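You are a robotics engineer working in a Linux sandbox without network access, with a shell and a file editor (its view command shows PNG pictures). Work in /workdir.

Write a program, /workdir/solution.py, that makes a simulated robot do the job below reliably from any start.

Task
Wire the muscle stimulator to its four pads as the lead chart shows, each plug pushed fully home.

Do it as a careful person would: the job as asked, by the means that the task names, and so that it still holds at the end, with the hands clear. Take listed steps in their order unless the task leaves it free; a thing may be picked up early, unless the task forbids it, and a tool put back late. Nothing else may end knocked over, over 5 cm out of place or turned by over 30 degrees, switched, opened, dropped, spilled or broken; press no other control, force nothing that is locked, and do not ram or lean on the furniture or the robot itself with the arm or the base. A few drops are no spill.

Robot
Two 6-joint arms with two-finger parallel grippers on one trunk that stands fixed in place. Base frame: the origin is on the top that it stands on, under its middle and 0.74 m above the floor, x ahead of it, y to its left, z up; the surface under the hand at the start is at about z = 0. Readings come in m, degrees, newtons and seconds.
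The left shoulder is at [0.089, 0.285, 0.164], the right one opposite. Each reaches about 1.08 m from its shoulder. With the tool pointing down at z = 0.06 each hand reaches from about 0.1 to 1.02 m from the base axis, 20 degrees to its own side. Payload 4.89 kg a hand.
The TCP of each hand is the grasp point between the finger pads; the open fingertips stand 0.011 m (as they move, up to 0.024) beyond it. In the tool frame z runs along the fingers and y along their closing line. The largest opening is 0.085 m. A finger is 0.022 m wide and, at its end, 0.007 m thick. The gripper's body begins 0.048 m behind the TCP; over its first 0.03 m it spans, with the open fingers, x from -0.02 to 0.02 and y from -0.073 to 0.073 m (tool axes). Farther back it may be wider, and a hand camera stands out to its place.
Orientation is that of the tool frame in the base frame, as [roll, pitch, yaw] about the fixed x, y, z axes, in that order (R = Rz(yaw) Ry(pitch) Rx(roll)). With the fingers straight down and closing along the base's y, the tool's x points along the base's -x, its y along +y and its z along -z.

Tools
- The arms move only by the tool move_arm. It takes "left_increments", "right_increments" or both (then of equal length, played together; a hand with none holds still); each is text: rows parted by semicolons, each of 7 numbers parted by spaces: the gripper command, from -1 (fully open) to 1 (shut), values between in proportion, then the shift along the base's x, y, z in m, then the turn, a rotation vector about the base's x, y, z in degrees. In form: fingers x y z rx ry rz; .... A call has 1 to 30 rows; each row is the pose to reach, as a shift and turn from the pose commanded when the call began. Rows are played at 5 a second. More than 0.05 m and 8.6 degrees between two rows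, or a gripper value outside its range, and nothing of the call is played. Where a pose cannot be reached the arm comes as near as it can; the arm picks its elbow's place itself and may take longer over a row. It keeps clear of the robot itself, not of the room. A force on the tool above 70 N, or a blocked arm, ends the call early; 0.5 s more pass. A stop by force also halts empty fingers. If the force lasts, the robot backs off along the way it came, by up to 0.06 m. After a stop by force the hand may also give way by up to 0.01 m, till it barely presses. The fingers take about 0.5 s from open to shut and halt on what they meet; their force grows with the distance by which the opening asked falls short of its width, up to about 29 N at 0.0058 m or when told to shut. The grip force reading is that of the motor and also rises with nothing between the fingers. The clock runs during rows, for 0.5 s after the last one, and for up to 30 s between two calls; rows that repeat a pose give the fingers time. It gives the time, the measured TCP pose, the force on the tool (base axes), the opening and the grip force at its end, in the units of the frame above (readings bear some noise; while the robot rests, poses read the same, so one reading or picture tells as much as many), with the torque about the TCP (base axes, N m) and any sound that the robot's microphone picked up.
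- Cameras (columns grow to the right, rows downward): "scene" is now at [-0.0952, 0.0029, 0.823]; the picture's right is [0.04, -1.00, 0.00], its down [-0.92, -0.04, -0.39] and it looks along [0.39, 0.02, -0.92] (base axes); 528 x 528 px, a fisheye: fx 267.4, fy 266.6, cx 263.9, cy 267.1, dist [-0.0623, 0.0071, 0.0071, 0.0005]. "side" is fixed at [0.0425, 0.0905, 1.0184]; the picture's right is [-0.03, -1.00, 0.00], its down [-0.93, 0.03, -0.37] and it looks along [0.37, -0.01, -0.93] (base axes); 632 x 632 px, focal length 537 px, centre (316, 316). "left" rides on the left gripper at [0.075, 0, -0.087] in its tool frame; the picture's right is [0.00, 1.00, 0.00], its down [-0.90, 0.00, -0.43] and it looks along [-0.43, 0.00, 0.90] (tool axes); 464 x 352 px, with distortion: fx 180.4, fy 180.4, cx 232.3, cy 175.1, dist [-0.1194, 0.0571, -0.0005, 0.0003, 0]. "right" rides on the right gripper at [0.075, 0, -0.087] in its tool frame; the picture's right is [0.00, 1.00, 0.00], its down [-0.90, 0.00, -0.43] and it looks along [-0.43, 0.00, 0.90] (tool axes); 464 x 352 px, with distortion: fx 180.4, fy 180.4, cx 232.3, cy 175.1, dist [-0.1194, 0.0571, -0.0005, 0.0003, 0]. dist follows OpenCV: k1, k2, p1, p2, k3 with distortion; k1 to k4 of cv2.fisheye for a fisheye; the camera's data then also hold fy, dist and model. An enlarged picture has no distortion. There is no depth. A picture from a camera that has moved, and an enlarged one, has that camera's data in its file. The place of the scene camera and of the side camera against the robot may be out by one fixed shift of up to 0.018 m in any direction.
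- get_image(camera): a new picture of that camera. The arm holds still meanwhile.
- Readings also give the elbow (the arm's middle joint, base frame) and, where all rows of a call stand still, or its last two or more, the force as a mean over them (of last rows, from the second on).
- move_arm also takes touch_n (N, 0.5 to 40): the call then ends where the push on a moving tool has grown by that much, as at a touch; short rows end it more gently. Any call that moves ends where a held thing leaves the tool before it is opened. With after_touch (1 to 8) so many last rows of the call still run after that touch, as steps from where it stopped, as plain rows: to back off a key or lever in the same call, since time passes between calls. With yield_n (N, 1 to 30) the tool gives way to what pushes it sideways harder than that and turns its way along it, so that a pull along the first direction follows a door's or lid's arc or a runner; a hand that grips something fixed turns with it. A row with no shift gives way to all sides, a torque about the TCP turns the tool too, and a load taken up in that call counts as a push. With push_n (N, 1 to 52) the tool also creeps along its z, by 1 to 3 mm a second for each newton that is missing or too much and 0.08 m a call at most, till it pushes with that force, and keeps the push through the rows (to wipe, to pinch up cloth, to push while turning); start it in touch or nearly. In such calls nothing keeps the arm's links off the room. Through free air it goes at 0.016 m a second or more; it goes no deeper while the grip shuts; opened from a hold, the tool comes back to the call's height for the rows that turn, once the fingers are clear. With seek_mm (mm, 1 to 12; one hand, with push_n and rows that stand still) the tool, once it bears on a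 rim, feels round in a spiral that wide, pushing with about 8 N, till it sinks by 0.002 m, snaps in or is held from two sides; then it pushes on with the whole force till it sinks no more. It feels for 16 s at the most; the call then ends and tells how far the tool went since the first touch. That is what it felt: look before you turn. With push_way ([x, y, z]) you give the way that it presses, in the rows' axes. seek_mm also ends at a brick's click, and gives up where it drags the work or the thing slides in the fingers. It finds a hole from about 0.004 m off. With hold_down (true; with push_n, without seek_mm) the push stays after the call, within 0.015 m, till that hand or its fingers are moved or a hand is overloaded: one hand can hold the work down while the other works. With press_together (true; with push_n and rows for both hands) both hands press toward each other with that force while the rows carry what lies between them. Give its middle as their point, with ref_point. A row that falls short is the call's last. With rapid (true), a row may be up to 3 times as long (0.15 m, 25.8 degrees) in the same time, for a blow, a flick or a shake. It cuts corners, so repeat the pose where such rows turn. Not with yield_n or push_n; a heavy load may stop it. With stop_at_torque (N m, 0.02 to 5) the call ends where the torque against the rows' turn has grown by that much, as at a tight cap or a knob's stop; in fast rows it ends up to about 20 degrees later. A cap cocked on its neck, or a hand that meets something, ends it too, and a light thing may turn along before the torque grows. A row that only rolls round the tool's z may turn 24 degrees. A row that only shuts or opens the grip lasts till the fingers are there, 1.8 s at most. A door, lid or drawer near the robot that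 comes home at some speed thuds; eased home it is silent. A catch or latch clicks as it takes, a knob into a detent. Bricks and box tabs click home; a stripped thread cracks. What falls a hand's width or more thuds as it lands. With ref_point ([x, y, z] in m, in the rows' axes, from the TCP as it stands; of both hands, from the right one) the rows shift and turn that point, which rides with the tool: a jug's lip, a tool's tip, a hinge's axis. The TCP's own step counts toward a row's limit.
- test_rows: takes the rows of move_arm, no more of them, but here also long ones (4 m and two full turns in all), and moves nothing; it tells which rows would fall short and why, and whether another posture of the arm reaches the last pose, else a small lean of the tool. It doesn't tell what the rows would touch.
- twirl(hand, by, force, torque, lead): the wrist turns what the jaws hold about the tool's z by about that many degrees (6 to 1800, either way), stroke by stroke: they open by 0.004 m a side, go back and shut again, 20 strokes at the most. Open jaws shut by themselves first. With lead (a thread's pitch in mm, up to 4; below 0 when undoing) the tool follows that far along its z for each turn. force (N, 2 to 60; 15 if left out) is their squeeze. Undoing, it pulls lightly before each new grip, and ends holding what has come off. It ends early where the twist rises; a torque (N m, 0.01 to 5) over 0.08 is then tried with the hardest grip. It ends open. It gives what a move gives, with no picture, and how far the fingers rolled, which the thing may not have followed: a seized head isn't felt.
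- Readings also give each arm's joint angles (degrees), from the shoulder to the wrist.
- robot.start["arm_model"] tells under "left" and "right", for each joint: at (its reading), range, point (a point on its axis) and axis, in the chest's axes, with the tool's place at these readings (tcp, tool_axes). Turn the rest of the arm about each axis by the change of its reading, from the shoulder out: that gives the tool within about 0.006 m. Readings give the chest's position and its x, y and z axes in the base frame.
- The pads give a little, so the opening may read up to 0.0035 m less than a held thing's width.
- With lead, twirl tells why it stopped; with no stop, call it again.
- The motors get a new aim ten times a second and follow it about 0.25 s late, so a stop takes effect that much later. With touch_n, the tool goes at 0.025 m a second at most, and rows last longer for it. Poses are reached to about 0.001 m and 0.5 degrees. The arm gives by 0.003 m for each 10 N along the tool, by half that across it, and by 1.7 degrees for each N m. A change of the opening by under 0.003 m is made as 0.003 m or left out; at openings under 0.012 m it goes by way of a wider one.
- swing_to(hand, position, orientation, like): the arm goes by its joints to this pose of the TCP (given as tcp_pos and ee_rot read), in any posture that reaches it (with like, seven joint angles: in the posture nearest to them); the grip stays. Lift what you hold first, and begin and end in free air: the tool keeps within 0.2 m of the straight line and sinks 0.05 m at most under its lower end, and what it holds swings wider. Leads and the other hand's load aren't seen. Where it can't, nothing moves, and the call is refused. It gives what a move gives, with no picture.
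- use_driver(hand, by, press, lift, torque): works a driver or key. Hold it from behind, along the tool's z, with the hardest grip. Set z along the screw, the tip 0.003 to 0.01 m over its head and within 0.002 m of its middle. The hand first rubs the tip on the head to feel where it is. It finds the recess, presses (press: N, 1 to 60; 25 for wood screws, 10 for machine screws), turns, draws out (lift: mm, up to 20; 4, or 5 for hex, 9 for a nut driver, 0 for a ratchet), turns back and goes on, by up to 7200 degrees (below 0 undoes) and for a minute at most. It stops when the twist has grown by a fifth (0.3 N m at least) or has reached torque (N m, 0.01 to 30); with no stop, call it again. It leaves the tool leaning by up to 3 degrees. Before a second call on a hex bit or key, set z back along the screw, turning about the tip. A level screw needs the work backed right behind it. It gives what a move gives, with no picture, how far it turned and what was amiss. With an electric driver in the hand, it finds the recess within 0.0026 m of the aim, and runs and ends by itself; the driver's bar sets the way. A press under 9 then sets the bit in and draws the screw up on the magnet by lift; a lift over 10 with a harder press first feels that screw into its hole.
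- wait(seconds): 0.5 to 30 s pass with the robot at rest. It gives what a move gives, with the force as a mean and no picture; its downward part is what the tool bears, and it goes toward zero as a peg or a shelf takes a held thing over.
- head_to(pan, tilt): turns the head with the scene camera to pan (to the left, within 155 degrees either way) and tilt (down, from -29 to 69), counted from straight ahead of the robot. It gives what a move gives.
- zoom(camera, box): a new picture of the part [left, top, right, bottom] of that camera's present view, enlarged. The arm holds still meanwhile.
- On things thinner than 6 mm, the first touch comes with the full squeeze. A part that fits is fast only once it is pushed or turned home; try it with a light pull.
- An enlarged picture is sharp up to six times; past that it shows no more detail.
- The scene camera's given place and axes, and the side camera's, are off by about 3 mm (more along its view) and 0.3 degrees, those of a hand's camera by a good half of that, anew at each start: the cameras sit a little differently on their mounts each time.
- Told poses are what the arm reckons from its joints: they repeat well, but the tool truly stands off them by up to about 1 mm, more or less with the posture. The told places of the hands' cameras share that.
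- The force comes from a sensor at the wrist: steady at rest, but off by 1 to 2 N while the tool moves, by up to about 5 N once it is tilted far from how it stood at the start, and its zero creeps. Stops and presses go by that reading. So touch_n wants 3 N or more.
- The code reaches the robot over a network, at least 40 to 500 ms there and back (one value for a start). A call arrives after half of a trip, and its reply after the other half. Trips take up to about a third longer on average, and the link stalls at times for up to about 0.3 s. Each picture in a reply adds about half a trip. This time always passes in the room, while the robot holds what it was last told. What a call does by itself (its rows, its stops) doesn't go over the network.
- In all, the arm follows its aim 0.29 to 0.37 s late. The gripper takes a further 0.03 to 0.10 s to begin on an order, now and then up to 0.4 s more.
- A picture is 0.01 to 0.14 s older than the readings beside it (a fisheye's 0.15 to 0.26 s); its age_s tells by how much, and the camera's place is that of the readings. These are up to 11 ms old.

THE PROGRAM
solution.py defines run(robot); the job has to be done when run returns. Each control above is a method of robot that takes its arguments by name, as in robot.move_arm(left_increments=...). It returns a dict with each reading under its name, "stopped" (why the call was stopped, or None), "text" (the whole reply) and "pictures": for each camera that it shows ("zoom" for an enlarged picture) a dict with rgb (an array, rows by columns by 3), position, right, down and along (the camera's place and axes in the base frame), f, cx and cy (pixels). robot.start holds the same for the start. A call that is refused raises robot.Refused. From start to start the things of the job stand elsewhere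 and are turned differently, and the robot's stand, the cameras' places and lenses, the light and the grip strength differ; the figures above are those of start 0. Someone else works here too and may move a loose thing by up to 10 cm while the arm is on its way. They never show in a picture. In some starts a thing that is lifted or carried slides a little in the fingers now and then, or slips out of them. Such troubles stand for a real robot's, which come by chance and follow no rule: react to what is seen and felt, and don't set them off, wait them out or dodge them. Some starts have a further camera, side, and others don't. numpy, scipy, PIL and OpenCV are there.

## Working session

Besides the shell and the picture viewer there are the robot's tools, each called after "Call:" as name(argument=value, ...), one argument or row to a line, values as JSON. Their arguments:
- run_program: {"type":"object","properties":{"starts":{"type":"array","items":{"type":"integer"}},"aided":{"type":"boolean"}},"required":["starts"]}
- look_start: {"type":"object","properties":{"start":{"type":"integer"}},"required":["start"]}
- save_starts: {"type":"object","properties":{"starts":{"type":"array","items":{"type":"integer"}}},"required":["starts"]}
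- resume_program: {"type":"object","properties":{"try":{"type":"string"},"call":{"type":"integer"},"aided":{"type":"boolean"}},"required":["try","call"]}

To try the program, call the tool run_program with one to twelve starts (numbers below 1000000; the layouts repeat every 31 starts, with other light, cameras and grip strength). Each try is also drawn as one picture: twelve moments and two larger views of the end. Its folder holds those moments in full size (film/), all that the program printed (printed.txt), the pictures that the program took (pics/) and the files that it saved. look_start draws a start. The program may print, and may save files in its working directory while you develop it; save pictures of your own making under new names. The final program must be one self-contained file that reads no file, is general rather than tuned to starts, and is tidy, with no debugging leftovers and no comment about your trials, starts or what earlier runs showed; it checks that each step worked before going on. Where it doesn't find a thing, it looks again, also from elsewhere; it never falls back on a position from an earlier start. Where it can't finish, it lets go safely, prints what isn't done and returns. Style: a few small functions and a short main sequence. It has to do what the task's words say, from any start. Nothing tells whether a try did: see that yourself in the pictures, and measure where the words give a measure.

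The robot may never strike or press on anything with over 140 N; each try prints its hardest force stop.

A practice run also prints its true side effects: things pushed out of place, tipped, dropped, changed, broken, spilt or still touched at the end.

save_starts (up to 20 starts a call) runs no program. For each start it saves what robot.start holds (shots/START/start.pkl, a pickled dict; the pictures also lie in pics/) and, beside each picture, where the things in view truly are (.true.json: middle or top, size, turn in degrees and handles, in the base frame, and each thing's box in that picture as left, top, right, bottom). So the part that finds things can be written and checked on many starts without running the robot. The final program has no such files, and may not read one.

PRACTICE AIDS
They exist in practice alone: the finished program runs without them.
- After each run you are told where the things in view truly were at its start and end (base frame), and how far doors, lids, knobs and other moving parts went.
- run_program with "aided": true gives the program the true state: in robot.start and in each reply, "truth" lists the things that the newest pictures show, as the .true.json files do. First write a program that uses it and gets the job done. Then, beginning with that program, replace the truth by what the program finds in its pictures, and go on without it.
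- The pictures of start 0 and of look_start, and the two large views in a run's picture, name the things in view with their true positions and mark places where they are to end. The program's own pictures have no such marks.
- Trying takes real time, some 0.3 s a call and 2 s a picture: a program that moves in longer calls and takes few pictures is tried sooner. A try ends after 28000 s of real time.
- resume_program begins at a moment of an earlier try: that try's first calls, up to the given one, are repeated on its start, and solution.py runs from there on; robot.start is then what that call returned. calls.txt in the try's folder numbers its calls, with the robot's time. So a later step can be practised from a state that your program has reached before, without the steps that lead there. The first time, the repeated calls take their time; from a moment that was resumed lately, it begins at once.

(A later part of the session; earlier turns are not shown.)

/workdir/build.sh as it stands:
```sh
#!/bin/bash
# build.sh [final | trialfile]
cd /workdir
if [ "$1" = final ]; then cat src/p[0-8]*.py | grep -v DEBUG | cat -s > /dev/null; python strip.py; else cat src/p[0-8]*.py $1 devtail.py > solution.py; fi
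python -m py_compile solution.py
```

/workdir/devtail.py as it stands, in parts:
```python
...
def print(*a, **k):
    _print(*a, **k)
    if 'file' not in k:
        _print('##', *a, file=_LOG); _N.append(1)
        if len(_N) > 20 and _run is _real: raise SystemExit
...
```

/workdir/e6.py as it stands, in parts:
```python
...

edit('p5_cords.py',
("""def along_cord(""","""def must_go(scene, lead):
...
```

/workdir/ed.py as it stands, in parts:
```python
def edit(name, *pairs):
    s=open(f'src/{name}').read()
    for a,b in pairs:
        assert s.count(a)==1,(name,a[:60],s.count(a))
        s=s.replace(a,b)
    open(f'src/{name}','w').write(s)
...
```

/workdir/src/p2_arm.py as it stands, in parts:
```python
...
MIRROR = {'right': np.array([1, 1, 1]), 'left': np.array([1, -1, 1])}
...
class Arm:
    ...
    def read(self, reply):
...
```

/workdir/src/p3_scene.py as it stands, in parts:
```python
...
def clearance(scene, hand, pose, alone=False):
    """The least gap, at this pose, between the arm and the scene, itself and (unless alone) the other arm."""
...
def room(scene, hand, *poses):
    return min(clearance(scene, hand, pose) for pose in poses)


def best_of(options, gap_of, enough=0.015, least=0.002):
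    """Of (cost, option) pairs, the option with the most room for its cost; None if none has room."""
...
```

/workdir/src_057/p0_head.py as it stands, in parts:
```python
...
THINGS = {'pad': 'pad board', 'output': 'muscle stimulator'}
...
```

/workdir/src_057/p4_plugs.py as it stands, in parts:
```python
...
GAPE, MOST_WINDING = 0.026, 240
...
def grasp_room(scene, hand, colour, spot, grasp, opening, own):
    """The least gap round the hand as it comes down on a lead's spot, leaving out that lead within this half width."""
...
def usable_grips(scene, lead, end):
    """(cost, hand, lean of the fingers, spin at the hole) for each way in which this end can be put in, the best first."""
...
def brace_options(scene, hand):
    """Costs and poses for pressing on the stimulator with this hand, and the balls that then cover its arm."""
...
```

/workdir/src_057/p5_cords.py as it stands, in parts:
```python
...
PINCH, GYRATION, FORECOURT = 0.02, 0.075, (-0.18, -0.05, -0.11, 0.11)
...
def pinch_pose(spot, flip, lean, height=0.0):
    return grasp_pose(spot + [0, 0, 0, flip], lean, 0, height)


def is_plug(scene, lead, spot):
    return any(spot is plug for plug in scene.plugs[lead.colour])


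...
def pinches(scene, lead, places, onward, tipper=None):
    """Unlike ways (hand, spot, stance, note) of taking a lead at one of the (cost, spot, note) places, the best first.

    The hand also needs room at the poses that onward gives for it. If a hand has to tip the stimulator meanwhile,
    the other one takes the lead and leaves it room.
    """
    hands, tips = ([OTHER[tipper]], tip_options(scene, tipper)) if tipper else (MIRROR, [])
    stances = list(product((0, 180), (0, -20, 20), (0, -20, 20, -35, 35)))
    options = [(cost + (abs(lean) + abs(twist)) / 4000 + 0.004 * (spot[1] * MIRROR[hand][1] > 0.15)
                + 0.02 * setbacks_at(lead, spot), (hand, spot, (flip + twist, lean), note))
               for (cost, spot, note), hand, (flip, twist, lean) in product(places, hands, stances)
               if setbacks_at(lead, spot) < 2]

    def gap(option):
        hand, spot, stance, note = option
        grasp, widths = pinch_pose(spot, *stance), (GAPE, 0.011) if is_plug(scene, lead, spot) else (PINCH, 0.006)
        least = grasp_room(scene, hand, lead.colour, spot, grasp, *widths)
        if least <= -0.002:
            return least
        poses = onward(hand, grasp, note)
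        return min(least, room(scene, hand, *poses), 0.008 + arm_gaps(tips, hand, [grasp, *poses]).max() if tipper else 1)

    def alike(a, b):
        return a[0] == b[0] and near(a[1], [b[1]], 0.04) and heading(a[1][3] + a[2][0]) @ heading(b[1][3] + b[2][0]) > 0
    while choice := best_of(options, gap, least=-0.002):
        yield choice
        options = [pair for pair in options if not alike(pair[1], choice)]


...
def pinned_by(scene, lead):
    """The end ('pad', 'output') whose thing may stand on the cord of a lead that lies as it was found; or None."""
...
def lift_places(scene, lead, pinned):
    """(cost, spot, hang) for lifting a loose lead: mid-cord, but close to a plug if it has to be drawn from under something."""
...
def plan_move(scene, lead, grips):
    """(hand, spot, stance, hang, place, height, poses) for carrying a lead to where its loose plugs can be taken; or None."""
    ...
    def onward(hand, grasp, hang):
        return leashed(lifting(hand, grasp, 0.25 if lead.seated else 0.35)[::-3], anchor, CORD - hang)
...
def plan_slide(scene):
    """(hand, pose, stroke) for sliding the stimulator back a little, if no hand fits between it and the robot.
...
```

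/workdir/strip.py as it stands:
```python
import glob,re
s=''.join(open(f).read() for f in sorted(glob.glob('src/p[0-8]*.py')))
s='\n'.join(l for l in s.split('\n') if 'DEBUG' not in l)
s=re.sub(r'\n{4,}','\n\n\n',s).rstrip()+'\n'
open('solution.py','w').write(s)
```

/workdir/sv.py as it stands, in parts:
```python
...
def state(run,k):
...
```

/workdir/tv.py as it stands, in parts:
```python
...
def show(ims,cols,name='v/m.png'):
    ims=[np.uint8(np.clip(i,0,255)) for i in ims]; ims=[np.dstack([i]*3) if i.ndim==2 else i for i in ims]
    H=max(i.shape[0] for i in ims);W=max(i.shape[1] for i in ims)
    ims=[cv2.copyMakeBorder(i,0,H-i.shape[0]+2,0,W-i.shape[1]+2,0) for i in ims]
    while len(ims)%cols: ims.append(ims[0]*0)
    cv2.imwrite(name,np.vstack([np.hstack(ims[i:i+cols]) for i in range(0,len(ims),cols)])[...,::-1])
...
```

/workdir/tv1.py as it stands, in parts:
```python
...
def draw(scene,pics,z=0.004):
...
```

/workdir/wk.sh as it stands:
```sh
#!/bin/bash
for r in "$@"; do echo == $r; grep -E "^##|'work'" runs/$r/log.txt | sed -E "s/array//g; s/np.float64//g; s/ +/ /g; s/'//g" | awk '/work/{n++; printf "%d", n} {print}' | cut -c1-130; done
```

```bash
cd /workdir; cat > q.py <<'E'
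from sv import *
np.set_printoptions(precision=3,suppress=True,linewidth=160)
sc,pics=state('057_start42',1); lead=[l for l in sc.leads if l.colour=='green'][0]
print(sc.poses, pinned_by(sc,lead))
show([draw(sc,pics)],1)
for cost,spot,hang in sorted(lift_places(sc,lead,'output'),key=lambda p:p[0]):
    w=(GAPE,0.011) if is_plug(sc,lead,spot) else (PINCH,0.006)
    print(round(cost,3),spot,round(hang,2),is_plug(sc,lead,spot))
    for tw in (-20,0,20,160,180,200): print('   ',tw,[round(1e3*grasp_room(sc,'left','green',spot,pinch_pose(spot,tw,lean),*w)) for lean in (-35,-28,-20,-10,0,10,20,24,28,32,35)])
E
python q.py
```

```text
{'pad': array([ 0.26 ,  0.152,  0.   , -3.   ]), 'output': array([0.336, 0.392, 0.   , 0.   ])} output
0.008 [  0.225   0.429   0.    170.   ] 0.04 False
    -20 [-1000, -1000, -1000, -1000, -1000, -1000, -37, -1, -5, -8, -10]
    0 [-1000, -1000, -1000, -1000, -1000, -1000, -19, -2, -7, -12, -15]
    20 [-1000, -1000, -1000, -1000, -1000, -1000, -113, -44, -7, -12, -15]
    160 [-39, -24, -37, -1000, -1000, -1000, -1000, -1000, -1000, -1000, -1000]
    180 [-39, -24, -8, -1000, -1000, -1000, -1000, -1000, -1000, -1000, -1000]
    200 [-39, -24, -8, -1000, -1000, -1000, -1000, -1000, -1000, -1000, -1000]
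0.009 [  0.24    0.424   0.    170.   ] 0.05 False
    -20 [-1000, -1000, -1000, -1000, -1000, -1000, -8, -13, -23, -26, -28]
    0 [-1000, -1000, -1000, -1000, -1000, -134, -11, -20, -23, -26, -28]
    20 [-1000, -1000, -1000, -1000, -1000, -197, -30, -20, -23, -26, -28]
    160 [-39, -24, -8, -1000, -1000, -1000, -1000, -1000, -1000, -1000, -1000]
    180 [-39, -24, -8, -134, -1000, -1000, -1000, -1000, -1000, -1000, -1000]
    200 [-39, -24, -8, -116, -1000, -1000, -1000, -1000, -1000, -1000, -1000]
0.012 [  0.264   0.418   0.    170.   ] 0.08 False
    -20 [-1000, -1000, -1000, -1000, -1000, -49, -36, -37, -51, -52, -52]
    0 [-1000, -1000, -1000, -1000, -1000, -22, -30, -37, -38, -39, -40]
    20 [-1000, -1000, -1000, -1000, -1000, -54, -30, -37, -38, -39, -40]
    160 [-52, -51, -36, -49, -1000, -1000, -1000, -1000, -1000, -1000, -1000]
    180 [-40, -38, -30, -22, -1000, -1000, -1000, -1000, -1000, -1000, -1000]
    200 [-1000, -38, -30, -12, -1000, -1000, -1000, -1000, -1000, -1000, -1000]
0.015 [0.279 0.415 0.    0.   ] 0.09 False
    -20 [-72, -72, -72, -73, -160, -1000, -1000, -1000, -1000, -1000, -1000]
    0 [-72, -63, -51, -28, -160, -1000, -1000, -1000, -1000, -1000, -1000]
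    20 [-1000, -1000, -1000, -73, -160, -1000, -1000, -1000, -1000, -1000, -1000]
    160 [-1000, -1000, -1000, -1000, -160, -73, -72, -72, -72, -72, -72]
    180 [-1000, -1000, -1000, -1000, -160, -28, -51, -51, -63, -72, -72]
    200 [-1000, -1000, -1000, -1000, -160, -73, -72, -72, -72, -72, -72]
0.016 [  0.195   0.435   0.    170.   ] 0.0 True
    -20 [-1000, -1000, -1000, -1000, -1000, -1000, -1000, -112, -34, -3, -9]
    0 [-1000, -1000, -1000, -1000, -1000, -1000, -172, -117, -59, -4, -9]
    20 [-1000, -1000, -1000, -1000, -1000, -1000, -268, -200, -131, -64, -14]
    160 [-39, -34, -1000, -1000, -1000, -1000, -1000, -1000, -1000, -1000, -1000]
    180 [-39, -24, -122, -1000, -1000, -1000, -1000, -1000, -1000, -1000, -1000]
    200 [-39, -24, -85, -1000, -1000, -1000, -1000, -1000, -1000, -1000, -1000]
0.017 [  0.234   0.474   0.    170.   ] 0.04 False
    -20 [-1000, -1000, -1000, -1000, -1000, -1000, -30, -6, -11, -24, -28]
    0 [-1000, -1000, -1000, -1000, -1000, -154, -5, -11, -16, -26, -28]
    20 [-1000, -1000, -1000, -1000, -1000, -119, -5, -11, -16, -26, -28]
    160 [-39, -24, -30, -1000, -1000, -1000, -1000, -1000, -1000, -1000, -1000]
    180 [-39, -24, -8, -154, -1000, -1000, -1000, -1000, -1000, -1000, -1000]
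    200 [-22, -24, -8, -119, -1000, -1000, -1000, -1000, -1000, -1000, -1000]
0.018 [  0.249   0.469   0.    160.   ] 0.05 False
    -20 [-1000, -1000, -1000, -1000, -1000, -1000, -19, -20, -38, -39, -40]
    0 [-1000, -1000, -1000, -1000, -1000, -106, -17, -20, -23, -26, -40]
    20 [-1000, -1000, -1000, -1000, -1000, -62, -17, -20, -23, -26, -28]
    160 [-40, -38, -19, -1000, -1000, -1000, -1000, -1000, -1000, -1000, -1000]
    180 [-40, -24, -9, -106, -1000, -1000, -1000, -1000, -1000, -1000, -1000]
    200 [-39, -24, -8, -62, -1000, -1000, -1000, -1000, -1000, -1000, -1000]
0.021 [  0.27    0.463   0.    170.   ] 0.07 False
    -20 [-1000, -1000, -1000, -1000, -1000, -35, -51, -51, -51, -52, -72]
    0 [-1000, -1000, -1000, -1000, -1000, -13, -36, -37, -51, -52, -52]
    20 [-1000, -1000, -1000, -1000, -1000, -18, -36, -37, -51, -52, -52]
    160 [-72, -51, -51, -35, -1000, -1000, -1000, -1000, -1000, -1000, -1000]
    180 [-52, -51, -36, -10, -1000, -1000, -1000, -1000, -1000, -1000, -1000]
    200 [-52, -51, -36, -18, -1000, -1000, -1000, -1000, -1000, -1000, -1000]
0.025 [  0.204   0.48    0.    170.   ] 0.0 True
    -20 [-1000, -1000, -1000, -1000, -1000, -1000, -1000, -112, -43, -4, -9]
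    0 [-1000, -1000, -1000, -1000, -1000, -1000, -77, -7, 3, -4, -9]
    20 [-1000, -1000, -1000, -1000, -1000, -1000, -77, -16, 3, -3, -7]
    160 [-39, -43, -1000, -1000, -1000, -1000, -1000, -1000, -1000, -1000, -1000]
    180 [-39, -24, -77, -1000, -1000, -1000, -1000, -1000, -1000, -1000, -1000]
    200 [-16, -17, -19, -1000, -1000, -1000, -1000, -1000, -1000, -1000, -1000]
```

View /workdir/v/m.png

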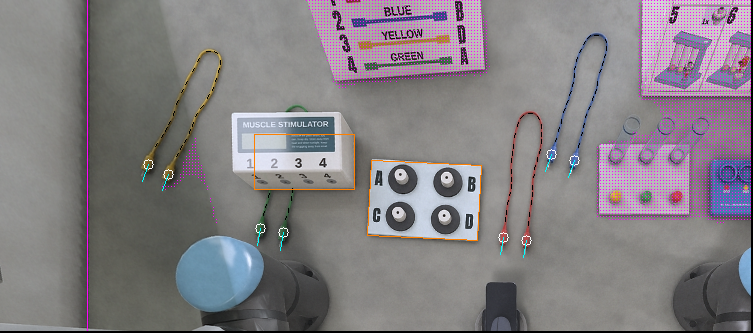

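```bash
cd /workdir; cat > e.py <<'E'
from ed import *
edit('p5_cords.py',
("(0, -20, 20, -35, 35)))","(0, -20, 20, -24, 24, -28, 28, -35, 35)))"),
("""        least = grasp_room(scene, hand, lead.colour, spot, grasp, *widths)
        if least <= -0.002:
            return least
        poses = onward(hand, grasp, note)
        return min(least, room(""","""        below = grasp_room(scene, hand, lead.colour, spot, grasp, *widths)
        if below <= least:
            return below
        poses = onward(hand, grasp, note)
        return min(below, room("""),
("""    while choice := best_of(options, gap, least=-0.002):
        yield choice
        options = [pair for pair in options if not alike(pair[1], choice)]
""","""    for least in (-0.002, -0.009) if pinned else (-0.002,):
        while choice := best_of(options, gap, least=least):
            yield choice
            options = [pair for pair in options if not alike(pair[1], choice)]
""".replace(" if pinned else (-0.002,)","").replace("(-0.002, -0.009):","(-0.002, -0.009)[:2 - len(lead.seated)]:")))
E
python e.py; grep -n "pinches(" src/*.py; ./build.sh; cat > q.py <<'E'
from sv import *
import sys
np.set_printoptions(precision=3,suppress=True,linewidth=160)
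for run in sys.argv[1:]:
    L=[l for l in open(f'runs/{run}/log.txt').read().split('\n') if "'work'" in l]
    sc,pics=state(run,1)
    for lead in sc.leads:
        if pinned_by(sc,lead)=='output':
            t0=time.time(); grips={e:usable_grips(sc,lead,e) for e in THINGS}
            c=plan_move(sc,lead,grips); print(run,lead.colour,plan_slide(sc) is not None,c and c[:5],round(time.time()-t0,1), c and round(1e3*grasp_room(sc,c[0],lead.colour,c[1],pinch_pose(c[1],*c[2]),*((GAPE,0.011) if is_plug(sc,lead,c[1]) else (PINCH,0.006)))),flush=True)
E
ls runs | tail -70 | tr '\n' ' '; python q.py 057_start42
```

```text
src/p5_cords.py:44:def pinches(scene, lead, places, onward, tipper=None):
src/p5_cords.py:259:    for choice in islice(pinches(scene, lead, places, onward, tipper if pinned == 'output' else None), 5):
037_start14 038_start0 038_start11 038_start12 038_start13 038_start14 038_start15 038_start16 038_start20 038_start3 038_start4 038_start7 038_start9 039_start12 040_start12 041_start12 042_start13 042_start15 042_start16 042_start18 042_start45 042_start51 043_start13 044_start13 045_start13 045_start36 045_start37 045_start44 045_start50 045_start82 046_start113 046_start32 046_start35 046_start40 046_start41 046_start76 047_start107 047_start144 048_start21 048_start22 048_start23 048_start24 048_start25 048_start26 049_start23 050_start23 051_start23 052_start138 052_start175 052_start47 052_start67 052_start68 052_start81 053_start138 054_start169 054_start206 054_start27 054_start28 054_start29 054_start30 055_start206 056_start206 057_start31 057_start33 057_start34 057_start38 057_start39 057_start42 057_start43 057_start48 057_start42 green False ('left', array([  0.225,   0.429,   0.   , 170.   ]), (0, 24), np.float64(0.03559299392526116), array([  0.415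,   0.16 ,   0.   , -90.   ])) 12.3 -2
```

```bash
cd /workdir; (python q.py 046_start32 057_start33 046_start35 046_start40 046_start41 > o1.txt 2>&1 &  python q.py 047_start107 052_start138 054_start169 038_start11 046_start76 > o2.txt 2>&1; wait); cat o1.txt o2.txt
```

```text
046_start32 green False ('left', array([  0.285,   0.579,   0.   , 170.   ]), (0, 0), np.float64(0.05236233322857858), array([  0.14,   0.21,   0.  , -75.  ])) 5.7 14
057_start33 green False ('left', array([  0.227,   0.609,   0.   , 170.   ]), (0, 20), np.float64(0.05062052056410044), array([0.165, 0.71 , 0.   , 0.   ])) 12.7 14
046_start35 green False ('left', array([  0.231,   0.465,   0.   , 160.   ]), (0, 24), np.float64(0.005000000000000009), array([   0.39,    0.21,    0.  , -120.  ])) 8.8 8
046_start40 green False ('left', array([0.21, 0.3 , 0.  , 0.  ]), (180, 28), np.float64(0.03978784792853494), array([   0.44,    0.01,    0.  , -105.  ])) 10.5 3
046_start41 yellow False ('left', array([  0.338,   0.408,   0.   , 150.   ]), (0, 0), np.float64(0.09375371690709171), array([ 0.165, -0.215,  0.   , 15.   ])) 5.5 15
046_start41 green False ('left', array([0.184, 0.256, 0.   , 0.   ]), (180, 35), np.float64(0.06357082664241516), array([ 0.24 , -0.215,  0.   , 30.   ])) 4.8 22
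047_start107 yellow True ('left', array([  0.192,   0.66 ,   0.   , 150.   ]), (0, 0), np.float64(0.04872893221759562), array([  0.14 ,  -0.065,   0.   , -90.   ])) 8.2 13
047_start107 green True ('left', array([  0.236,   0.528,   0.   , 140.   ]), (-20, -35), np.float64(0.05495121998068989), array([  0.14 ,  -0.065,   0.   , -90.   ])) 10.6 12
052_start138 yellow True ('left', array([  0.168,   0.619,   0.   , 150.   ]), (0, -28), np.float64(0.06101123226075188), array([  0.14 ,  -0.065,   0.   , -90.   ])) 8.4 14
052_start138 green True ('left', array([  0.233,   0.529,   0.   , 140.   ]), (-20, -35), np.float64(0.05608812034658474), array([  0.14 ,  -0.065,   0.   , -90.   ])) 10.3 15
054_start169 yellow True ('left', array([  0.148,   0.636,   0.   , 140.   ]), (0, -20), np.float64(0.042244258537975525), array([ 0.14, -0.09,  0.  , 30.  ])) 13.9 21
054_start169 green True ('left', array([  0.233,   0.531,   0.   , 140.   ]), (-20, -35), np.float64(0.05495121998069004), array([0.165, 0.01 , 0.   , 0.   ])) 14.6 15
Traceback (most recent call last):
  File "/workdir/q.py", line 6, in <module>
    sc,pics=state(run,1)
            ~~~~~^^^^^^^
  File "/workdir/sv.py", line 10, in state
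    for l in L[Zs[0][0]:i]:
               ~~^^^
IndexError: list index out of range
```

```bash
cd /workdir; sed -n 200,515p src/p4_plugs.py
```

```text
def stretch(hand, pose):
    """The share of its length that the arm needs for a pose."""
    q = inverse(hand, pose)
    return 9 if q is None else np.cos(np.radians(q[2] / 2))


def can_bear(scene, hand, pose):
    """Whether the arm has room at a pose over the stimulator, also once it has come down and given way under its push."""
    if clearance(scene, hand, pose, alone=True) < 0.004:
        return False
    sunk = forward(hand, inverse(hand, pose))[1] - [0, 0, 0.045, 0]
    return min(scene.gap_to(sunk), (sunk[:, 2] - sunk[:, 3]).min()) > 0.005


def brace_options(scene, hand):
    """Costs and poses for pressing on the stimulator with this hand, and the balls that then cover its arm."""
    if hand not in scene.braces:
        found = []
        for v, side, lean, yaw in product((-0.083, 0, 0.083), range(-120, 121, 20), (15, 35, 55, 68), (-90, 0, 90, 180)):
            R = turn(heading(side + 90), lean) @ tool_axes(heading(yaw), -UP, 0)
            pose = placed(scene.poses['output'], [0.025, v, CASE_TOP + 0.02]) - FINGERTIP * R[:, 2], R
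            if stretch(hand, pose) < 0.97 and can_bear(scene, hand, pose):
                found.append((lean / 10000, pose, arm_balls(hand, inverse(hand, pose))))
        scene.braces[hand] = found
    return scene.braces[hand]


def arm_gaps(options, hand, poses):
    """For each of the other arm's options, the room that it leaves this one at these poses, also as it bears down."""
    if not options or any(inverse(hand, pose) is None for pose in poses):
        return np.array([-1])
    theirs = np.array([balls for *_, balls in options])
    return np.min([arms_apart(arm_balls(hand, inverse(hand, pose)) + [0, 0, sunk, 0], theirs)
                   for pose in poses for sunk in (0, 0.025)], 0)


def fouls_case(scene, pose):
    """Whether the inner knuckles, which are wider than the fingers, would meet the stimulator's top edge."""
    case = scene.poses['output']
    u, v, height = ((hand_balls(pose, KNUCKLE_EDGES)[:, :3] - case[:3]) @ turn(UP, case[3])).T
    return (inside(u, v, CASE) & (height < CASE_TOP)).any()


def choose_across(scene, lead, end, hand, hold, least=-0.015):
    """The way that the fingers lean to at the hole, and its cost; None if they have no room there."""
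    (hole, way), taken_at = scene.hole(lead, end), scene.arms[hand].taken_at
    if end == 'pad':
        options = [(abs(a - 90) / 30000, heading(a) * MIRROR[hand]) for a in range(-90, 270, 15)]
    else:
        options = [(a ** 2 / 400000, turn(way, a) @ -UP) for a in range(-55, 56, 5)]
    if end == 'pad' and taken_at is not None:
        options = [(cost + max(abs(spin(hand, entry_pose(hold, hole, way, across, 0)) - spin(hand, taken_at)) - 140, 0) / 15000,
                    across) for cost, across in options]

    def gap(option):
        poses = [*viewpoints(hold, end, hole, way, option[0]), entry_pose(hold, hole, way, option[0], PIN)]
        if end in lead.seated:
            poses[2:4] = backed(poses[-1], 0.04), shifted(poses[-1], -lead.gaps[end] * way)
        if fouls_case(scene, poses[-1]):
            return -1
        free = min(room(scene, hand, *poses, *leaving(poses[-1]) * (end == 'pad')),
                   *((0.985 - stretch(hand, pose)) / 3 for pose in poses))
        if end == 'pad' or free < least:
            return free
        return min(free, arm_gaps(brace_options(scene, OTHER[hand]), hand, poses[-2:]).max() / 2)
    choice = best_of([(cost, (across, cost)) for cost, across in options], gap, 0.008, least)
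    return choice and (choice[0], choice[1] + max(0.008 - gap(choice), 0))


def locate(scene, end, pic):
    """Find the board or the stimulator again in a picture; True if it is about where it was."""
    before = scene.poses[end]
    pose = find_flat([pic], end, before[:2] - 0.12, before[:2] + 0.12, before[3] + np.arange(-30, 31, 3), 0.3)
    if pose is None:
        raise Trouble(f'the {THINGS[end]} is not where it was')
    still = np.linalg.norm(pose[:2] - before[:2]) < 0.03 and abs(pose[3] - before[3]) < 10
    scene.poses[end] = fit_flat(pic, end, pose) if still else pose
    scene.map_obstacles()
    return still


def carry(arm, scene, lead, end, hold):
    """Bring the held plug over its hole and find the thing again there; gives the way the fingers lean to."""
    for _ in range(3):
        choice = choose_across(scene, lead, end, arm.hand, hold)
        if choice is None:
            raise Trouble('there is no room to put its plug in')
        goal, via = viewpoints(hold, end, *scene.hole(lead, end), choice[0])[0], []
        if arm.anchor is not None and np.linalg.norm(goal[0] - arm.told[0]) > 0.2:
            tops = [(at_height(arm.anchor[:2], z), R) for z, (_, R) in product((0.38, 0.34, 0.3, 0.26, 0.22), (goal, arm.told))]
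            low, high = sorted(spin(arm.hand, pose) for pose in (arm.told, goal))
            via = [top for top in tops if low - 40 < spin(arm.hand, top) < high + 40 and clearance(scene, arm.hand, top) > 0][:1]
        travel(arm, scene, goal, via, 0.035)
        if locate(scene, end, arm.look(placed(scene.poses[end], 0.04 * UP), 1.25)):
            better = choose_across(scene, lead, end, arm.hand, hold) if end == 'output' else None
            return (better if better and better[0] @ choice[0] > 0.9 else choice)[0]
    raise Trouble(f'the {THINGS[end]} does not keep still')


def depth_of(arm, hold, hole, way):
    middle, axis = in_base(arm.pose, hold)
    return (middle + (BODY / 2 + PIN) * axis - hole) @ way


def take_aim(arm, scene, lead, end, hold, across):
    """Measure the thing from close by; gives its hole and the way in."""
    hole, way = scene.hole(lead, end)
    arm.go(viewpoints(hold, end, hole, way, across)[1], 0.03)
    middle = hole if end == 'pad' else placed(scene.poses[end], [0.01, 0, CASE_TOP])
    scene.poses[end] = fit_flat(arm.look(middle, 2 if end == 'pad' else 1.5), end, scene.poses[end])
    return scene.hole(lead, end)


def brace(scene, lead, hand, way):
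    """Set the other hand over the stimulator, clear of this one; gives the force that it has to press with.

    The farther it stands beside the line of the push, the harder it has to press.
    """
    arm, at = scene.arms[OTHER[hand]], scene.arms[hand].pose
    options, braces = [], brace_options(scene, arm.hand)
    for (cost, pose, _), gap in zip(braces, arm_gaps(braces, hand, [at, shifted(at, 0.01 * way)])):
        aside = abs(np.cross(backed(pose, -FINGERTIP)[0] - at[0], way)[2])
        tried = sum(angle_of(pose[1] @ R.T) < 35 for R in lead.braces_tried)
        options.append((cost + aside ** 2 + 0.01 * tried, (pose, gap, aside)))
    for _ in range(4):
        choice = best_of(options, lambda option: min(option[1], 0.015 + clearance(scene, arm.hand, backed(option[0], 0.06))),
                         0.025, -0.045)
        if choice is None:
            break
        arm.opening = 0
        try:
            travel(arm, scene, backed(choice[0], 0.06))
        except Trouble:
            options = [pair for pair in options if angle_of(pair[1][0][1] @ choice[0][1].T) > 35]
            continue
        arm.bracing = True
        lead.braces_tried.append(choice[0][1])
        arm.play(straight(arm.told, choice[0], 0.02))
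        return min(32 + 130 * choice[2], 50)
    raise Trouble('there is no room to hold the stimulator')


def bear_down(arm, force, against=None):
    """Press on the stimulator's top and keep pressing; the arm is springy, so it leans against a push that is to come."""
    press = {'push_n': force, 'push_way': [0, 0, -1], 'hold_down': True}
    arm.play([arm.told] * 8, **press)
    for attempt in range(6):
        lacking = np.zeros(3) if against is None else 12 * against - arm.force * [1, 1, 0]
        if arm.force[2] < force / 2:
            arm.play([arm.told] * 8, **press)
        elif np.linalg.norm(lacking) > 3 and attempt < 4:
            arm.play([shifted(arm.told, -0.0003 * lacking * share) for share in (0.5, 1, 1, 1)], **press)
        else:
            return
    raise Trouble(f'the {arm.hand} hand does not bear on the stimulator')


def ease_off(arm):
    """Take the hand off the stimulator; the arm has given way by as much as it pressed."""
    arm.play(straight(arm.told, shifted(arm.told, (0.0006 * max(arm.force[2], 0) + 0.004) * UP), 0.01))
    arm.play(straight(arm.told, backed(arm.told, 0.06), 0.03))
    arm.bracing = False


def cord_in_gap(arm, hold, hole):
    """Whether a cord lies between a held plug and the pad below it, as thick in the picture as it would be there."""
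    pic, step = arm.look(hole + 0.008 * UP, 4), 0.0002
    middle, axis = in_base(arm.pose, hold)
    gap = (hole - middle) @ axis - BODY / 2
    v, w = np.moveaxis(grid((-0.014, -0.008), (0.014, gap + 0.008), step), -1, 0)
    view = top_view([pic], hole + v[..., None] * arm.pose[1][:, 1] + w[..., None] * UP)
    for colour in HUES:
        mask = cv2.morphologyEx(np.uint8(tint(view, colour) > 0.4), cv2.MORPH_CLOSE, disc(0.0012, step))
        thick, bulky = (cv2.morphologyEx(mask, cv2.MORPH_OPEN, disc(width, step)) for width in (0.0024, 0.0046))
        cord = (thick > cv2.dilate(bulky, disc(0.002, step))) & inside(v, w, (-0.0065, 0.0065, 0, gap - 0.001))
        DEBUG.append(('gap', colour, round(cord.sum() * step ** 2 * 1e6, 1)))
        if cord.sum() * step ** 2 > 7e-6:
            return True
    return False


def shed_cords(arm, scene, hold, hole, across):
    """Bring the pin down to a pad with no cord under the plug: where one gets there, sweep in from a side instead."""
    low = entry_pose(hold, hole, -UP, across, -0.0015)
    sides = [0.032 * turn(UP, a) @ across for a in (90, 0, -90, 180)]
    for side in [side for side in sides if room(scene, arm.hand, shifted(low, side)) > -0.003][:3]:
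        if not cord_in_gap(arm, hold, hole):
            return
        beyond = -0.7 * side * (room(scene, arm.hand, shifted(low, -0.7 * side)) > -0.003)
        corners = [arm.told] + [shifted(low, by) for by in (0.05 * UP, 0.05 * UP + side, side, beyond, 0.003 * UP)]
        arm.follow(through(corners, 0.0125))


def duck_under(scene, hand, above, before, way, wide):
    """Corners of a way down to an output, a little back, that passes under cords hanging from the top.

    The wide way is farther back and toward the board.
    """
    side = np.sign(scene.poses['pad'][1] - scene.poses['output'][1]) * np.cross(UP, way)
    for back, aside in product(np.linspace(0.048 if wide else 0.018, 0, 7), (0.014 * wide, 0)):
        high, low = (shifted(pose, aside * side - back * way) for pose in (above, before))
        if room(scene, hand, high, low, between(low, before, 0.5)) > min(room(scene, hand, before), 0.005):
            DEBUG.append(('duck', back, aside))
            return [shifted(high, 0.025 * UP), low, before]
    return [above, before]


def find_hole(arm, hold, hole, way, across, force):
    """Try the pin lightly at and round the aim; True once it enters."""
    for miss in MISSES:
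        aim = hole + plug_axes(way, across)[:, 1:] @ miss / 1000
        before, within = (entry_pose(hold, aim, way, across, depth) for depth in (-0.005, 0.007))
        arm.follow([before])
        arm.play(straight(arm.told, within, 0.001), touch_n=force)
        DEBUG.append(('peck', miss, round(float(depth_of(arm, hold, hole, way)) * 1e3, 1), hold))
        if depth_of(arm, hold, hole, way) > 0.0027:
            return True
        arm.follow([before])
    return False


def push(arm, hold, hole, way, force):
    left = max(PIN - depth_of(arm, hold, hole, way), 0.002)
    arm.play(straight(arm.told, shifted(arm.told, (left + 0.009) * way), 0.0016), touch_n=force)
    if abs(arm.force @ way) > 6:
        arm.play([shifted(arm.pose, -0.0005 * way)])


def push_home(scene, lead, arm, end, hold, hole, way):
    """Push the entered plug till it snaps home; where it binds, a new grip lets it set itself straight."""
    helper = scene.arms[OTHER[arm.hand]]
    weight = brace(scene, lead, arm.hand, way) if end == 'output' else 0
    for again, force in enumerate((17, 25, 32)):
        if again:
            arm.grip(0.017)
            arm.grip(0)
        if weight:
            bear_down(helper, weight, way)
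        push(arm, hold, hole, way, force)
        lead.gaps[end] = max(PIN - depth_of(arm, hold, hole, way), 0)
        if end == 'pad' and depth_of(arm, hold, hole, way) < 0.0065:
            raise Trouble(f'the {lead.colour} plug stands beside its hole')
        DEBUG.append(('pushed', round(float(depth_of(arm, hold, hole, way)) * 1e3, 1), (in_base(arm.pose, hold)[0] + BODY / 2 * in_base(arm.pose, hold)[1] - hole) @ plug_axes(way, arm.pose[1][:, 2]) * 1e3))
        if 'snap' in arm.heard:
            lead.snapped.add(end)
            if lead.gaps.pop(end) < 0.001:
                break
    if weight:
        ease_off(helper)
        retire(helper, scene)


def approach(arm, scene, end, hold, hole, way, across, again):
    """Bring the held plug before its hole; gives the corners of the way that it came."""
    corners = viewpoints(hold, end, hole, way, across)[2:]
    if end == 'output':
        ducked = duck_under(scene, arm.hand, *corners, way, again)
        if arm.play(through([arm.told, *ducked], 0.02)):
            return ducked
    arm.follow(through([arm.told, *corners], 0.03))
    if end == 'pad':
        shed_cords(arm, scene, hold, hole, across)
    return corners


def leave_output(arm, corners):
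    """Let go of a plug in its output and go back the way that the hand came, so that no cord catches on it."""
    arm.release(GAPE)
    arm.play(through([arm.told, *(backed(pose, 0.016) for pose in [arm.told, *corners[::-1]])], 0.02))


def plug_in(scene, lead, plug, end, hand, lean):
    """Pick up a plug and put it into this end's hole. A plug that does not snap into an output is drawn out again."""
    arm = scene.arms[hand]
    lead.grips_tried.append((end, hand, lean))
    hold = pick_plug(arm, scene, lead, plug, lean)
    across = carry(arm, scene, lead, end, hold)
    lead.moved = True
    for again, force in enumerate((6, 9)):
        hole, way = take_aim(arm, scene, lead, end, hold, across)
        hold = check_hold(arm, lead.colour, hold)
        corners = approach(arm, scene, end, hold, hole, way, across, again)
        if find_hole(arm, hold, hole, way, across, force):
            lead.seated.add(end)
            lead.gaps[end] = PIN - depth_of(arm, hold, hole, way)
            arm.docked = end == 'output'
            push_home(scene, lead, arm, end, hold, hole, way)
            if end in lead.snapped or end == 'pad':
                lead.tries = 0
                return let_go(arm) if end == 'pad' else leave_output(arm, corners)
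            arm.go(corners[-1], 0.003)
            arm.docked = False
            lead.unplug(end)
        arm.follow(through([arm.told, *corners[::-1]], 0.025))
    raise Trouble(f'the {lead.colour} plug does not enter its hole')


def push_again(scene, lead, end):
    """Take hold of a plug that stands out of its hole, and push it home."""
    _, hand, lean, _ = usable_grips(scene, lead, end)[0]
    arm, hold = scene.arms[hand], planned_hold(lean)
    arm.opening = GAPE
    lead.grips_tried.append((end, hand, lean))
    lead.setbacks.append(scene.hole(lead, end)[0][:2])
    across = carry(arm, scene, lead, end, hold)
    hole, way = take_aim(arm, scene, lead, end, hold, across)
    grasp = entry_pose(hold, hole, way, across, PIN - lead.gaps[end])
    arm.go(backed(grasp, 0.04), 0.03)
    arm.go(grasp, 0.005, touch_n=8)
    arm.grip(0)
    if not 0.009 < arm.width < 0.0165:
        lead.unplug(end)
        raise Trouble(f'the {lead.colour} plug is not in the fingers')
    push_home(scene, lead, arm, end, hold, hole, way)
    let_go(arm)
```

```bash
cd /workdir; cat tv1.py | head -40; ./wk.sh 054_start169 054_start206 | cut -c1-170
```

```text
from tv import *
import tv
import sys
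def draw(scene,pics,z=0.004):
    step=0.002; xy=grid((0,-0.5),(0.66,1.0),step); im=np.ascontiguousarray(np.uint8(np.clip(vis(top_view(pics,at_height(xy,z)))*1.1,0,255))[::-1,::-1])
    def px(p): return (int(round((1.0-p[1])/step)),int(round((0.66-p[0])/step)))
    for p in scene.clutter: cv2.circle(im,px(p),0,(255,0,255),-1)
    cv2.line(im,px((0,scene.wall)),px((0.66,scene.wall)),(255,0,255),1)
    for c in HUES:
        for p in scene.cords[c]: cv2.line(im,px(p[:3]-0.004*heading(p[3])),px(p[:3]+0.004*heading(p[3])),(0,0,0),1)
        for p in scene.plugs[c]: cv2.circle(im,px(p),5,(255,255,255),1); cv2.line(im,px(p),px(p[:3]+0.035*heading(p[3])),(0,255,255),1)
    for pose,box in ((scene.poses['pad'],BOARD),(scene.poses['output'],CASE)):
        cv2.polylines(im,[np.int32([px(placed(pose,[u,v,0])) for u,v in ((box[0],box[2]),(box[1],box[2]),(box[1],box[3]),(box[0],box[3]))])],True,(255,128,0),1)
    return im
class FakeHead(Head):
    def __init__(s,pics,chart=None): s.pics=list(pics); s.chart=chart; s.first=None
    def look_over(s,*a): return s.pics.pop(0)
    def behind_chart(s,xy): return np.zeros(xy.shape[:-1],bool) if s.chart is None else Head.behind_chart(s,xy)
def mkleads(): return [Lead('red',0,'C',2),Lead('blue',1,'B',1),Lead('yellow',2,'D',3),Lead('green',3,'A',0)]
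def chartpic(pics):
    for p in pics:
        try: find_bars(p); return p
        except Trouble: pass
if __name__=='__main__':
    ims=[]
    for i in map(int,sys.argv[1:]):
        pics,T=survey_data(i); t0=time.time(); sc=survey(FakeHead(pics,chartpic(pics)),fake_arms(),mkleads()); ims.append(draw(sc,pics)); print(i,round(time.time()-t0,1),round(sc.wall,3),[len(sc.cords[c]) for c in HUES],[len(sc.plugs[c]) for c in HUES])
    show(ims,2)
== 054_start169
1 (work, red, [pad, output], slide_back, ([0.332, 0.44 , 0. , 3. ]), ((0.024999999999999998),))
2 (work, red, [pad, output], slide_back, ([ 0.344, 0.44 , 0. , -12. ]), ((0.01),))
3 (work, red, [pad, output], move_lead, ([ 0.1605, 0.163 , 0. , 90. ]), )
4 (work, green, [pad, output], move_lead, ([ 0.2055, 0.4945, 0. , 140. ]), )
5 (work, yellow, [pad, output], move_lead, ([ 0.1485, 0.6355, 0. , 140. ]), )
6 (work, red, [pad, output], plug_in, ([ 0.162, 0.046, 0. , 270. ]), (pad, right, 42))
7 (work, red, [output], plug_in, ([ 0.126 , 0.0595, 0. , 250. ]), (output, left, 7))
8 (work, blue, [pad, output], plug_in, ([ 0.2565, -0.0245, 0. , 200. ]), (pad, right, 42))
9 (work, blue, [output], move_lead, ([ 0.2475, -0.0455, 0. , 210. ]), )
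10 (work, blue, [output], plug_in, ([ 0.1635, 0.0055, 0. , 220. ]), (output, left, 7))
11 (work, green, [pad, output], move_lead, ([ 0.642 , 0.6595, 0. , 90. ]), )
12 (work, green, [pad, output], move_lead, ([ 0.6015, 0.0115, 0. , 90. ]), )
13 (work, green, [pad, output], plug_in, ([ 0.207, -0.008, 0. , 210. ]), (pad, left, 42))
14 (work, green, [output], plug_in, ([ 0.2175, 0.025 , 0. , 220. ]), (output, left, -12))
15 (work, yellow, [pad, output], plug_in, ([ 0.18 , 0.0835, 0. , 180. ]), (pad, left, 42))
16 (work, yellow, [output], plug_in, ([ 0.1815, -0.0845, 0. , 220. ]), (output, left, -5))
== 054_start206
1 (work, red, [pad, output], slide_back, ([0.286, 0.444, 0. , 9. ]), ((0.03),))
2 (work, red, [pad, output], slide_back, ([ 0.304, 0.446, 0. , -3. ]), ((0.024999999999999998),))
3 (work, red, [pad, output], move_lead, ([ 0.117, 0.139, 0. , 160. ]), )
4 (work, red, [pad, output], plug_in, ([ 0.201 , 0.1165, 0.008 , 160. ]), (pad, right, 42))
5 (work, red, [output], plug_in, ([ 0.147, 0.01 , 0. , 210. ]), (output, left, 16))
6 (work, green, [pad, output], move_lead, ([ 0.525, 0.646, 0. , 60. ]), )
7 (work, green, [pad, output], plug_in, ([ 0.1575, 0.07 , 0. , 140. ]), (pad, left, 42))
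8 (work, green, [output], plug_in, ([ 0.1605, 0.0145, 0. , 220. ]), (output, left, -5))
9 (work, blue, [pad, output], plug_in, ([ 0.141, -0.02 , 0. , 190. ]), (pad, left, 42))
10 (work, blue, [output], move_lead, ([ 0.1605, -0.0785, 0. , 220. ]), )
11 (work, blue, [output], plug_in, ([ 0.207 , 0.0085, 0. , 220. ]), (output, left, -20))
12 (work, yellow, [pad, output], move_lead, ([ 0.27 , 0.7285, 0. , 30. ]), )
13 (work, yellow, [pad, output], move_lead, ([ 0.5355, -0.101 , 0. , 170. ]), )
14 (work, yellow, [pad, output], plug_in, ([ 0.228, -0.02 , 0. , 200. ]), (pad, right, 36))
15 (work, yellow, [output], plug_in, ([ 0.276, -0.002, 0. , 260. ]), (output, left, -12))
## yellow lead: there is no room to move it
16## no lead can be worked on
## yellow lead: there is no room to move it
17## no lead can be worked on
## yellow lead: there is no room to move it
18## no lead can be worked on
## yellow lead: there is no room to move it
19## no lead can be worked on
## yellow lead: there is no room to move it
20## no lead can be worked on
## yellow lead: there is no room to move it
21## no lead can be worked on
## Not done: the yellow lead into output 3
```

```bash
cd /workdir; cat > q.py <<'E'
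from sv import *
import sys, tv, solution as S
np.set_printoptions(precision=3,suppress=True,linewidth=160)
G=clearance.__globals__
H=G['HEEL'].copy()
for a in sys.argv[1:]:
    run,k=a.split(':'); k=int(k)
    L=[l for l in open(f'runs/{run}/log.txt').read().split('\n') if "'work'" in l]
    colour=L[k-1].split("'")[3]
    sc,pics=state(run,k); lead=[l for l in sc.leads if l.colour==colour][0]
    for h in (np.array([[0,0,-0.1,0.01]]),H):
        G['HEEL']=h; sc.braces={}
        if 'move_lead' in L[k-1]:
            grips={e:usable_grips(sc,lead,e) for e in THINGS if e not in lead.seated}
            c=plan_move(sc,lead,grips); print(a,colour,c and c[:5],flush=True)
        else:
            print(a,colour,[(round(float(c),4),hd[0],l) for c,hd,l,_ in usable_grips(sc,lead,'output')],[len(brace_options(sc,x)) for x in MIRROR],flush=True)
E
(python q.py 054_start169:4 054_start169:5 054_start169:7 054_start169:10 054_start169:14 054_start169:16 > o1.txt 2>&1 &  python q.py 054_start206:5 054_start206:8 054_start206:11 054_start206:15 > o2.txt 2>&1; wait); cat o1.txt o2.txt
```

```text
054_start169:4 green ('left', array([  0.246,   0.519,   0.   , 150.   ]), (0, 24), np.float64(0.07513035053253582), array([  0.365,   0.685,   0.   , -15.   ]))
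054_start169:4 green ('left', array([  0.246,   0.519,   0.   , 150.   ]), (0, 24), np.float64(0.07513035053253582), array([  0.365,   0.685,   0.   , -15.   ]))
054_start169:5 yellow ('left', array([  0.148,   0.636,   0.   , 140.   ]), (0, -20), np.float64(0.04233110875863172), array([ 0.14 , -0.065,  0.   , 15.   ]))
054_start169:5 yellow ('left', array([  0.148,   0.636,   0.   , 140.   ]), (0, -20), np.float64(0.04233110875863172), array([ 0.14 , -0.065,  0.   , 15.   ]))
054_start169:7 red [(0.0003, 'l', 7), (0.0016, 'l', 16), (0.0043, 'l', -5), (0.0063, 'l', -12), (0.0071, 'l', -20)] [23, 159]
054_start169:7 red [(0.0003, 'l', 7), (0.0016, 'l', 16), (0.0043, 'l', -5), (0.0063, 'l', -12), (0.0071, 'l', -20)] [19, 150]
054_start169:10 blue [(0.0006, 'l', 7), (0.0048, 'l', -5), (0.0078, 'l', -12), (0.0092, 'l', -20), (0.0096, 'l', 16), (0.0108, 'r', -12)] [23, 156]
054_start169:10 blue [(0.0006, 'l', 7), (0.0048, 'l', -5), (0.0078, 'l', -12), (0.0092, 'l', -20), (0.0096, 'l', 16), (0.0108, 'r', -12)] [20, 149]
054_start169:14 green [(0.0077, 'r', -12), (0.0084, 'r', -20), (0.0103, 'l', -12), (0.0131, 'l', -20), (0.0173, 'r', -5)] [18, 154]
054_start169:14 green [(0.0077, 'r', -12), (0.0084, 'r', -20), (0.0103, 'l', -12), (0.0131, 'l', -20), (0.0173, 'r', -5)] [15, 147]
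054_start169:16 yellow [(0.0074, 'l', -5), (0.0094, 'l', -12), (0.01, 'r', -12), (0.0121, 'l', -20), (0.0121, 'r', -20)] [21, 157]
054_start169:16 yellow [(0.0074, 'l', -5), (0.0094, 'l', -12), (0.01, 'r', -12), (0.0121, 'l', -20), (0.0121, 'r', -20)] [18, 150]
054_start206:5 red [(0.0032, 'l', 7), (0.0043, 'l', -5), (0.0061, 'l', 16), (0.0063, 'l', -12), (0.0071, 'l', -20)] [23, 239]
054_start206:5 red [(0.0032, 'l', 7), (0.0043, 'l', -5), (0.0061, 'l', 16), (0.0063, 'l', -12), (0.0071, 'l', -20)] [22, 236]
054_start206:8 green [(0.0066, 'r', -12), (0.0071, 'l', -5), (0.0087, 'r', -5), (0.0093, 'r', -20), (0.0103, 'l', -12)] [26, 239]
054_start206:8 green [(0.0066, 'r', -12), (0.0071, 'l', -5), (0.0087, 'r', -5), (0.0093, 'r', -20), (0.0103, 'l', -12)] [25, 236]
054_start206:11 blue [(0.0092, 'l', -20), (0.0106, 'l', -5), (0.011, 'l', -12), (0.0131, 'r', -20)] [21, 236]
054_start206:11 blue [(0.0092, 'l', -20), (0.0106, 'l', -5), (0.011, 'l', -12), (0.0131, 'r', -20)] [20, 233]
054_start206:15 yellow [(0.0092, 'l', -20), (0.0101, 'l', -12), (0.0121, 'r', -20)] [23, 237]
054_start206:15 yellow [(0.0092, 'l', -20), (0.0101, 'l', -12), (0.0121, 'r', -20)] [22, 235]
```

```bash
cd /workdir; ./build.sh; python lint.py 130; cp -r src src_058; python -c "
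for s in (73,200,237,59,60,71,66,56): print(s,s%31)"
```

```text
shadows unit v
shadows at_height z
shadows inside u
shadows inside v
shadows project r
shadows plug_template u
shadows plug_template v
shadows cord_template u
shadows cord_template v
shadows board_template u
shadows board_template r
shadows board_template v
shadows case_template u
shadows case_template v
shadows find_flat z
shadows chart_sheet side
shadows read_pads u
shadows read_pads v
long fit_edges 29
shadows frame_edges z
shadows plug_axes side
shadows plug_edges side
shadows seat_gap side
shadows plug_before side
shadows cord_beside u
shadows cord_beside v
shadows finger_middle z
shadows finger_middle y
shadows forward side
shadows forward z
shadows forward x
shadows inverse side
shadows inverse z
shadows inverse x
shadows inverse v
shadows cover z
shadows footprint z
shadows look_over x
shadows look_over y
shadows survey y
shadows look_at_chart y
shadows read_wiring y
shadows tool_axes side
shadows tool_axes z
shadows grasp_room z
shadows grasp_room x
shadows grasp_room y
shadows sight z
shadows viewpoints z
shadows brace_options side
shadows brace_options v
shadows fouls_case u
shadows fouls_case v
shadows carry z
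shadows cord_in_gap v
shadows shed_cords side
shadows duck_under side
shadows tip_pose side
long pinches 28
shadows plan_carry side
shadows plan_carry z
long plan_carry 28
shadows plan_draw z
shadows append x
shadows __init__ r
shadows __getattr__ v
2224 lines 202 functions
440 157 DEBUG.append(('seat', colour, round(float(scores.max()), 2),
1228 139 DEBUG.append(('aside', round(float(hold[0][1] + off[1]) * 1e
1506 206 DEBUG.append(('pushed', round(float(depth_of(arm, hold, hole
2128 181 DEBUG.append(('work', lead.colour, lead.undone(), action.__n
2200 143 if f.f_code.co_name not in ('enlarged', 'play', 'follow', 'g
2205 575 print(s.calls, f"t{out['t']:.0f}", who, h[0], np.array(out[h
2208 222 pickle.dump({'pic': pic, 'who': who, 'cam': kw['camera'], 't
73 11
200 14
237 20
59 28
60 29
71 9
66 4
56 25
```

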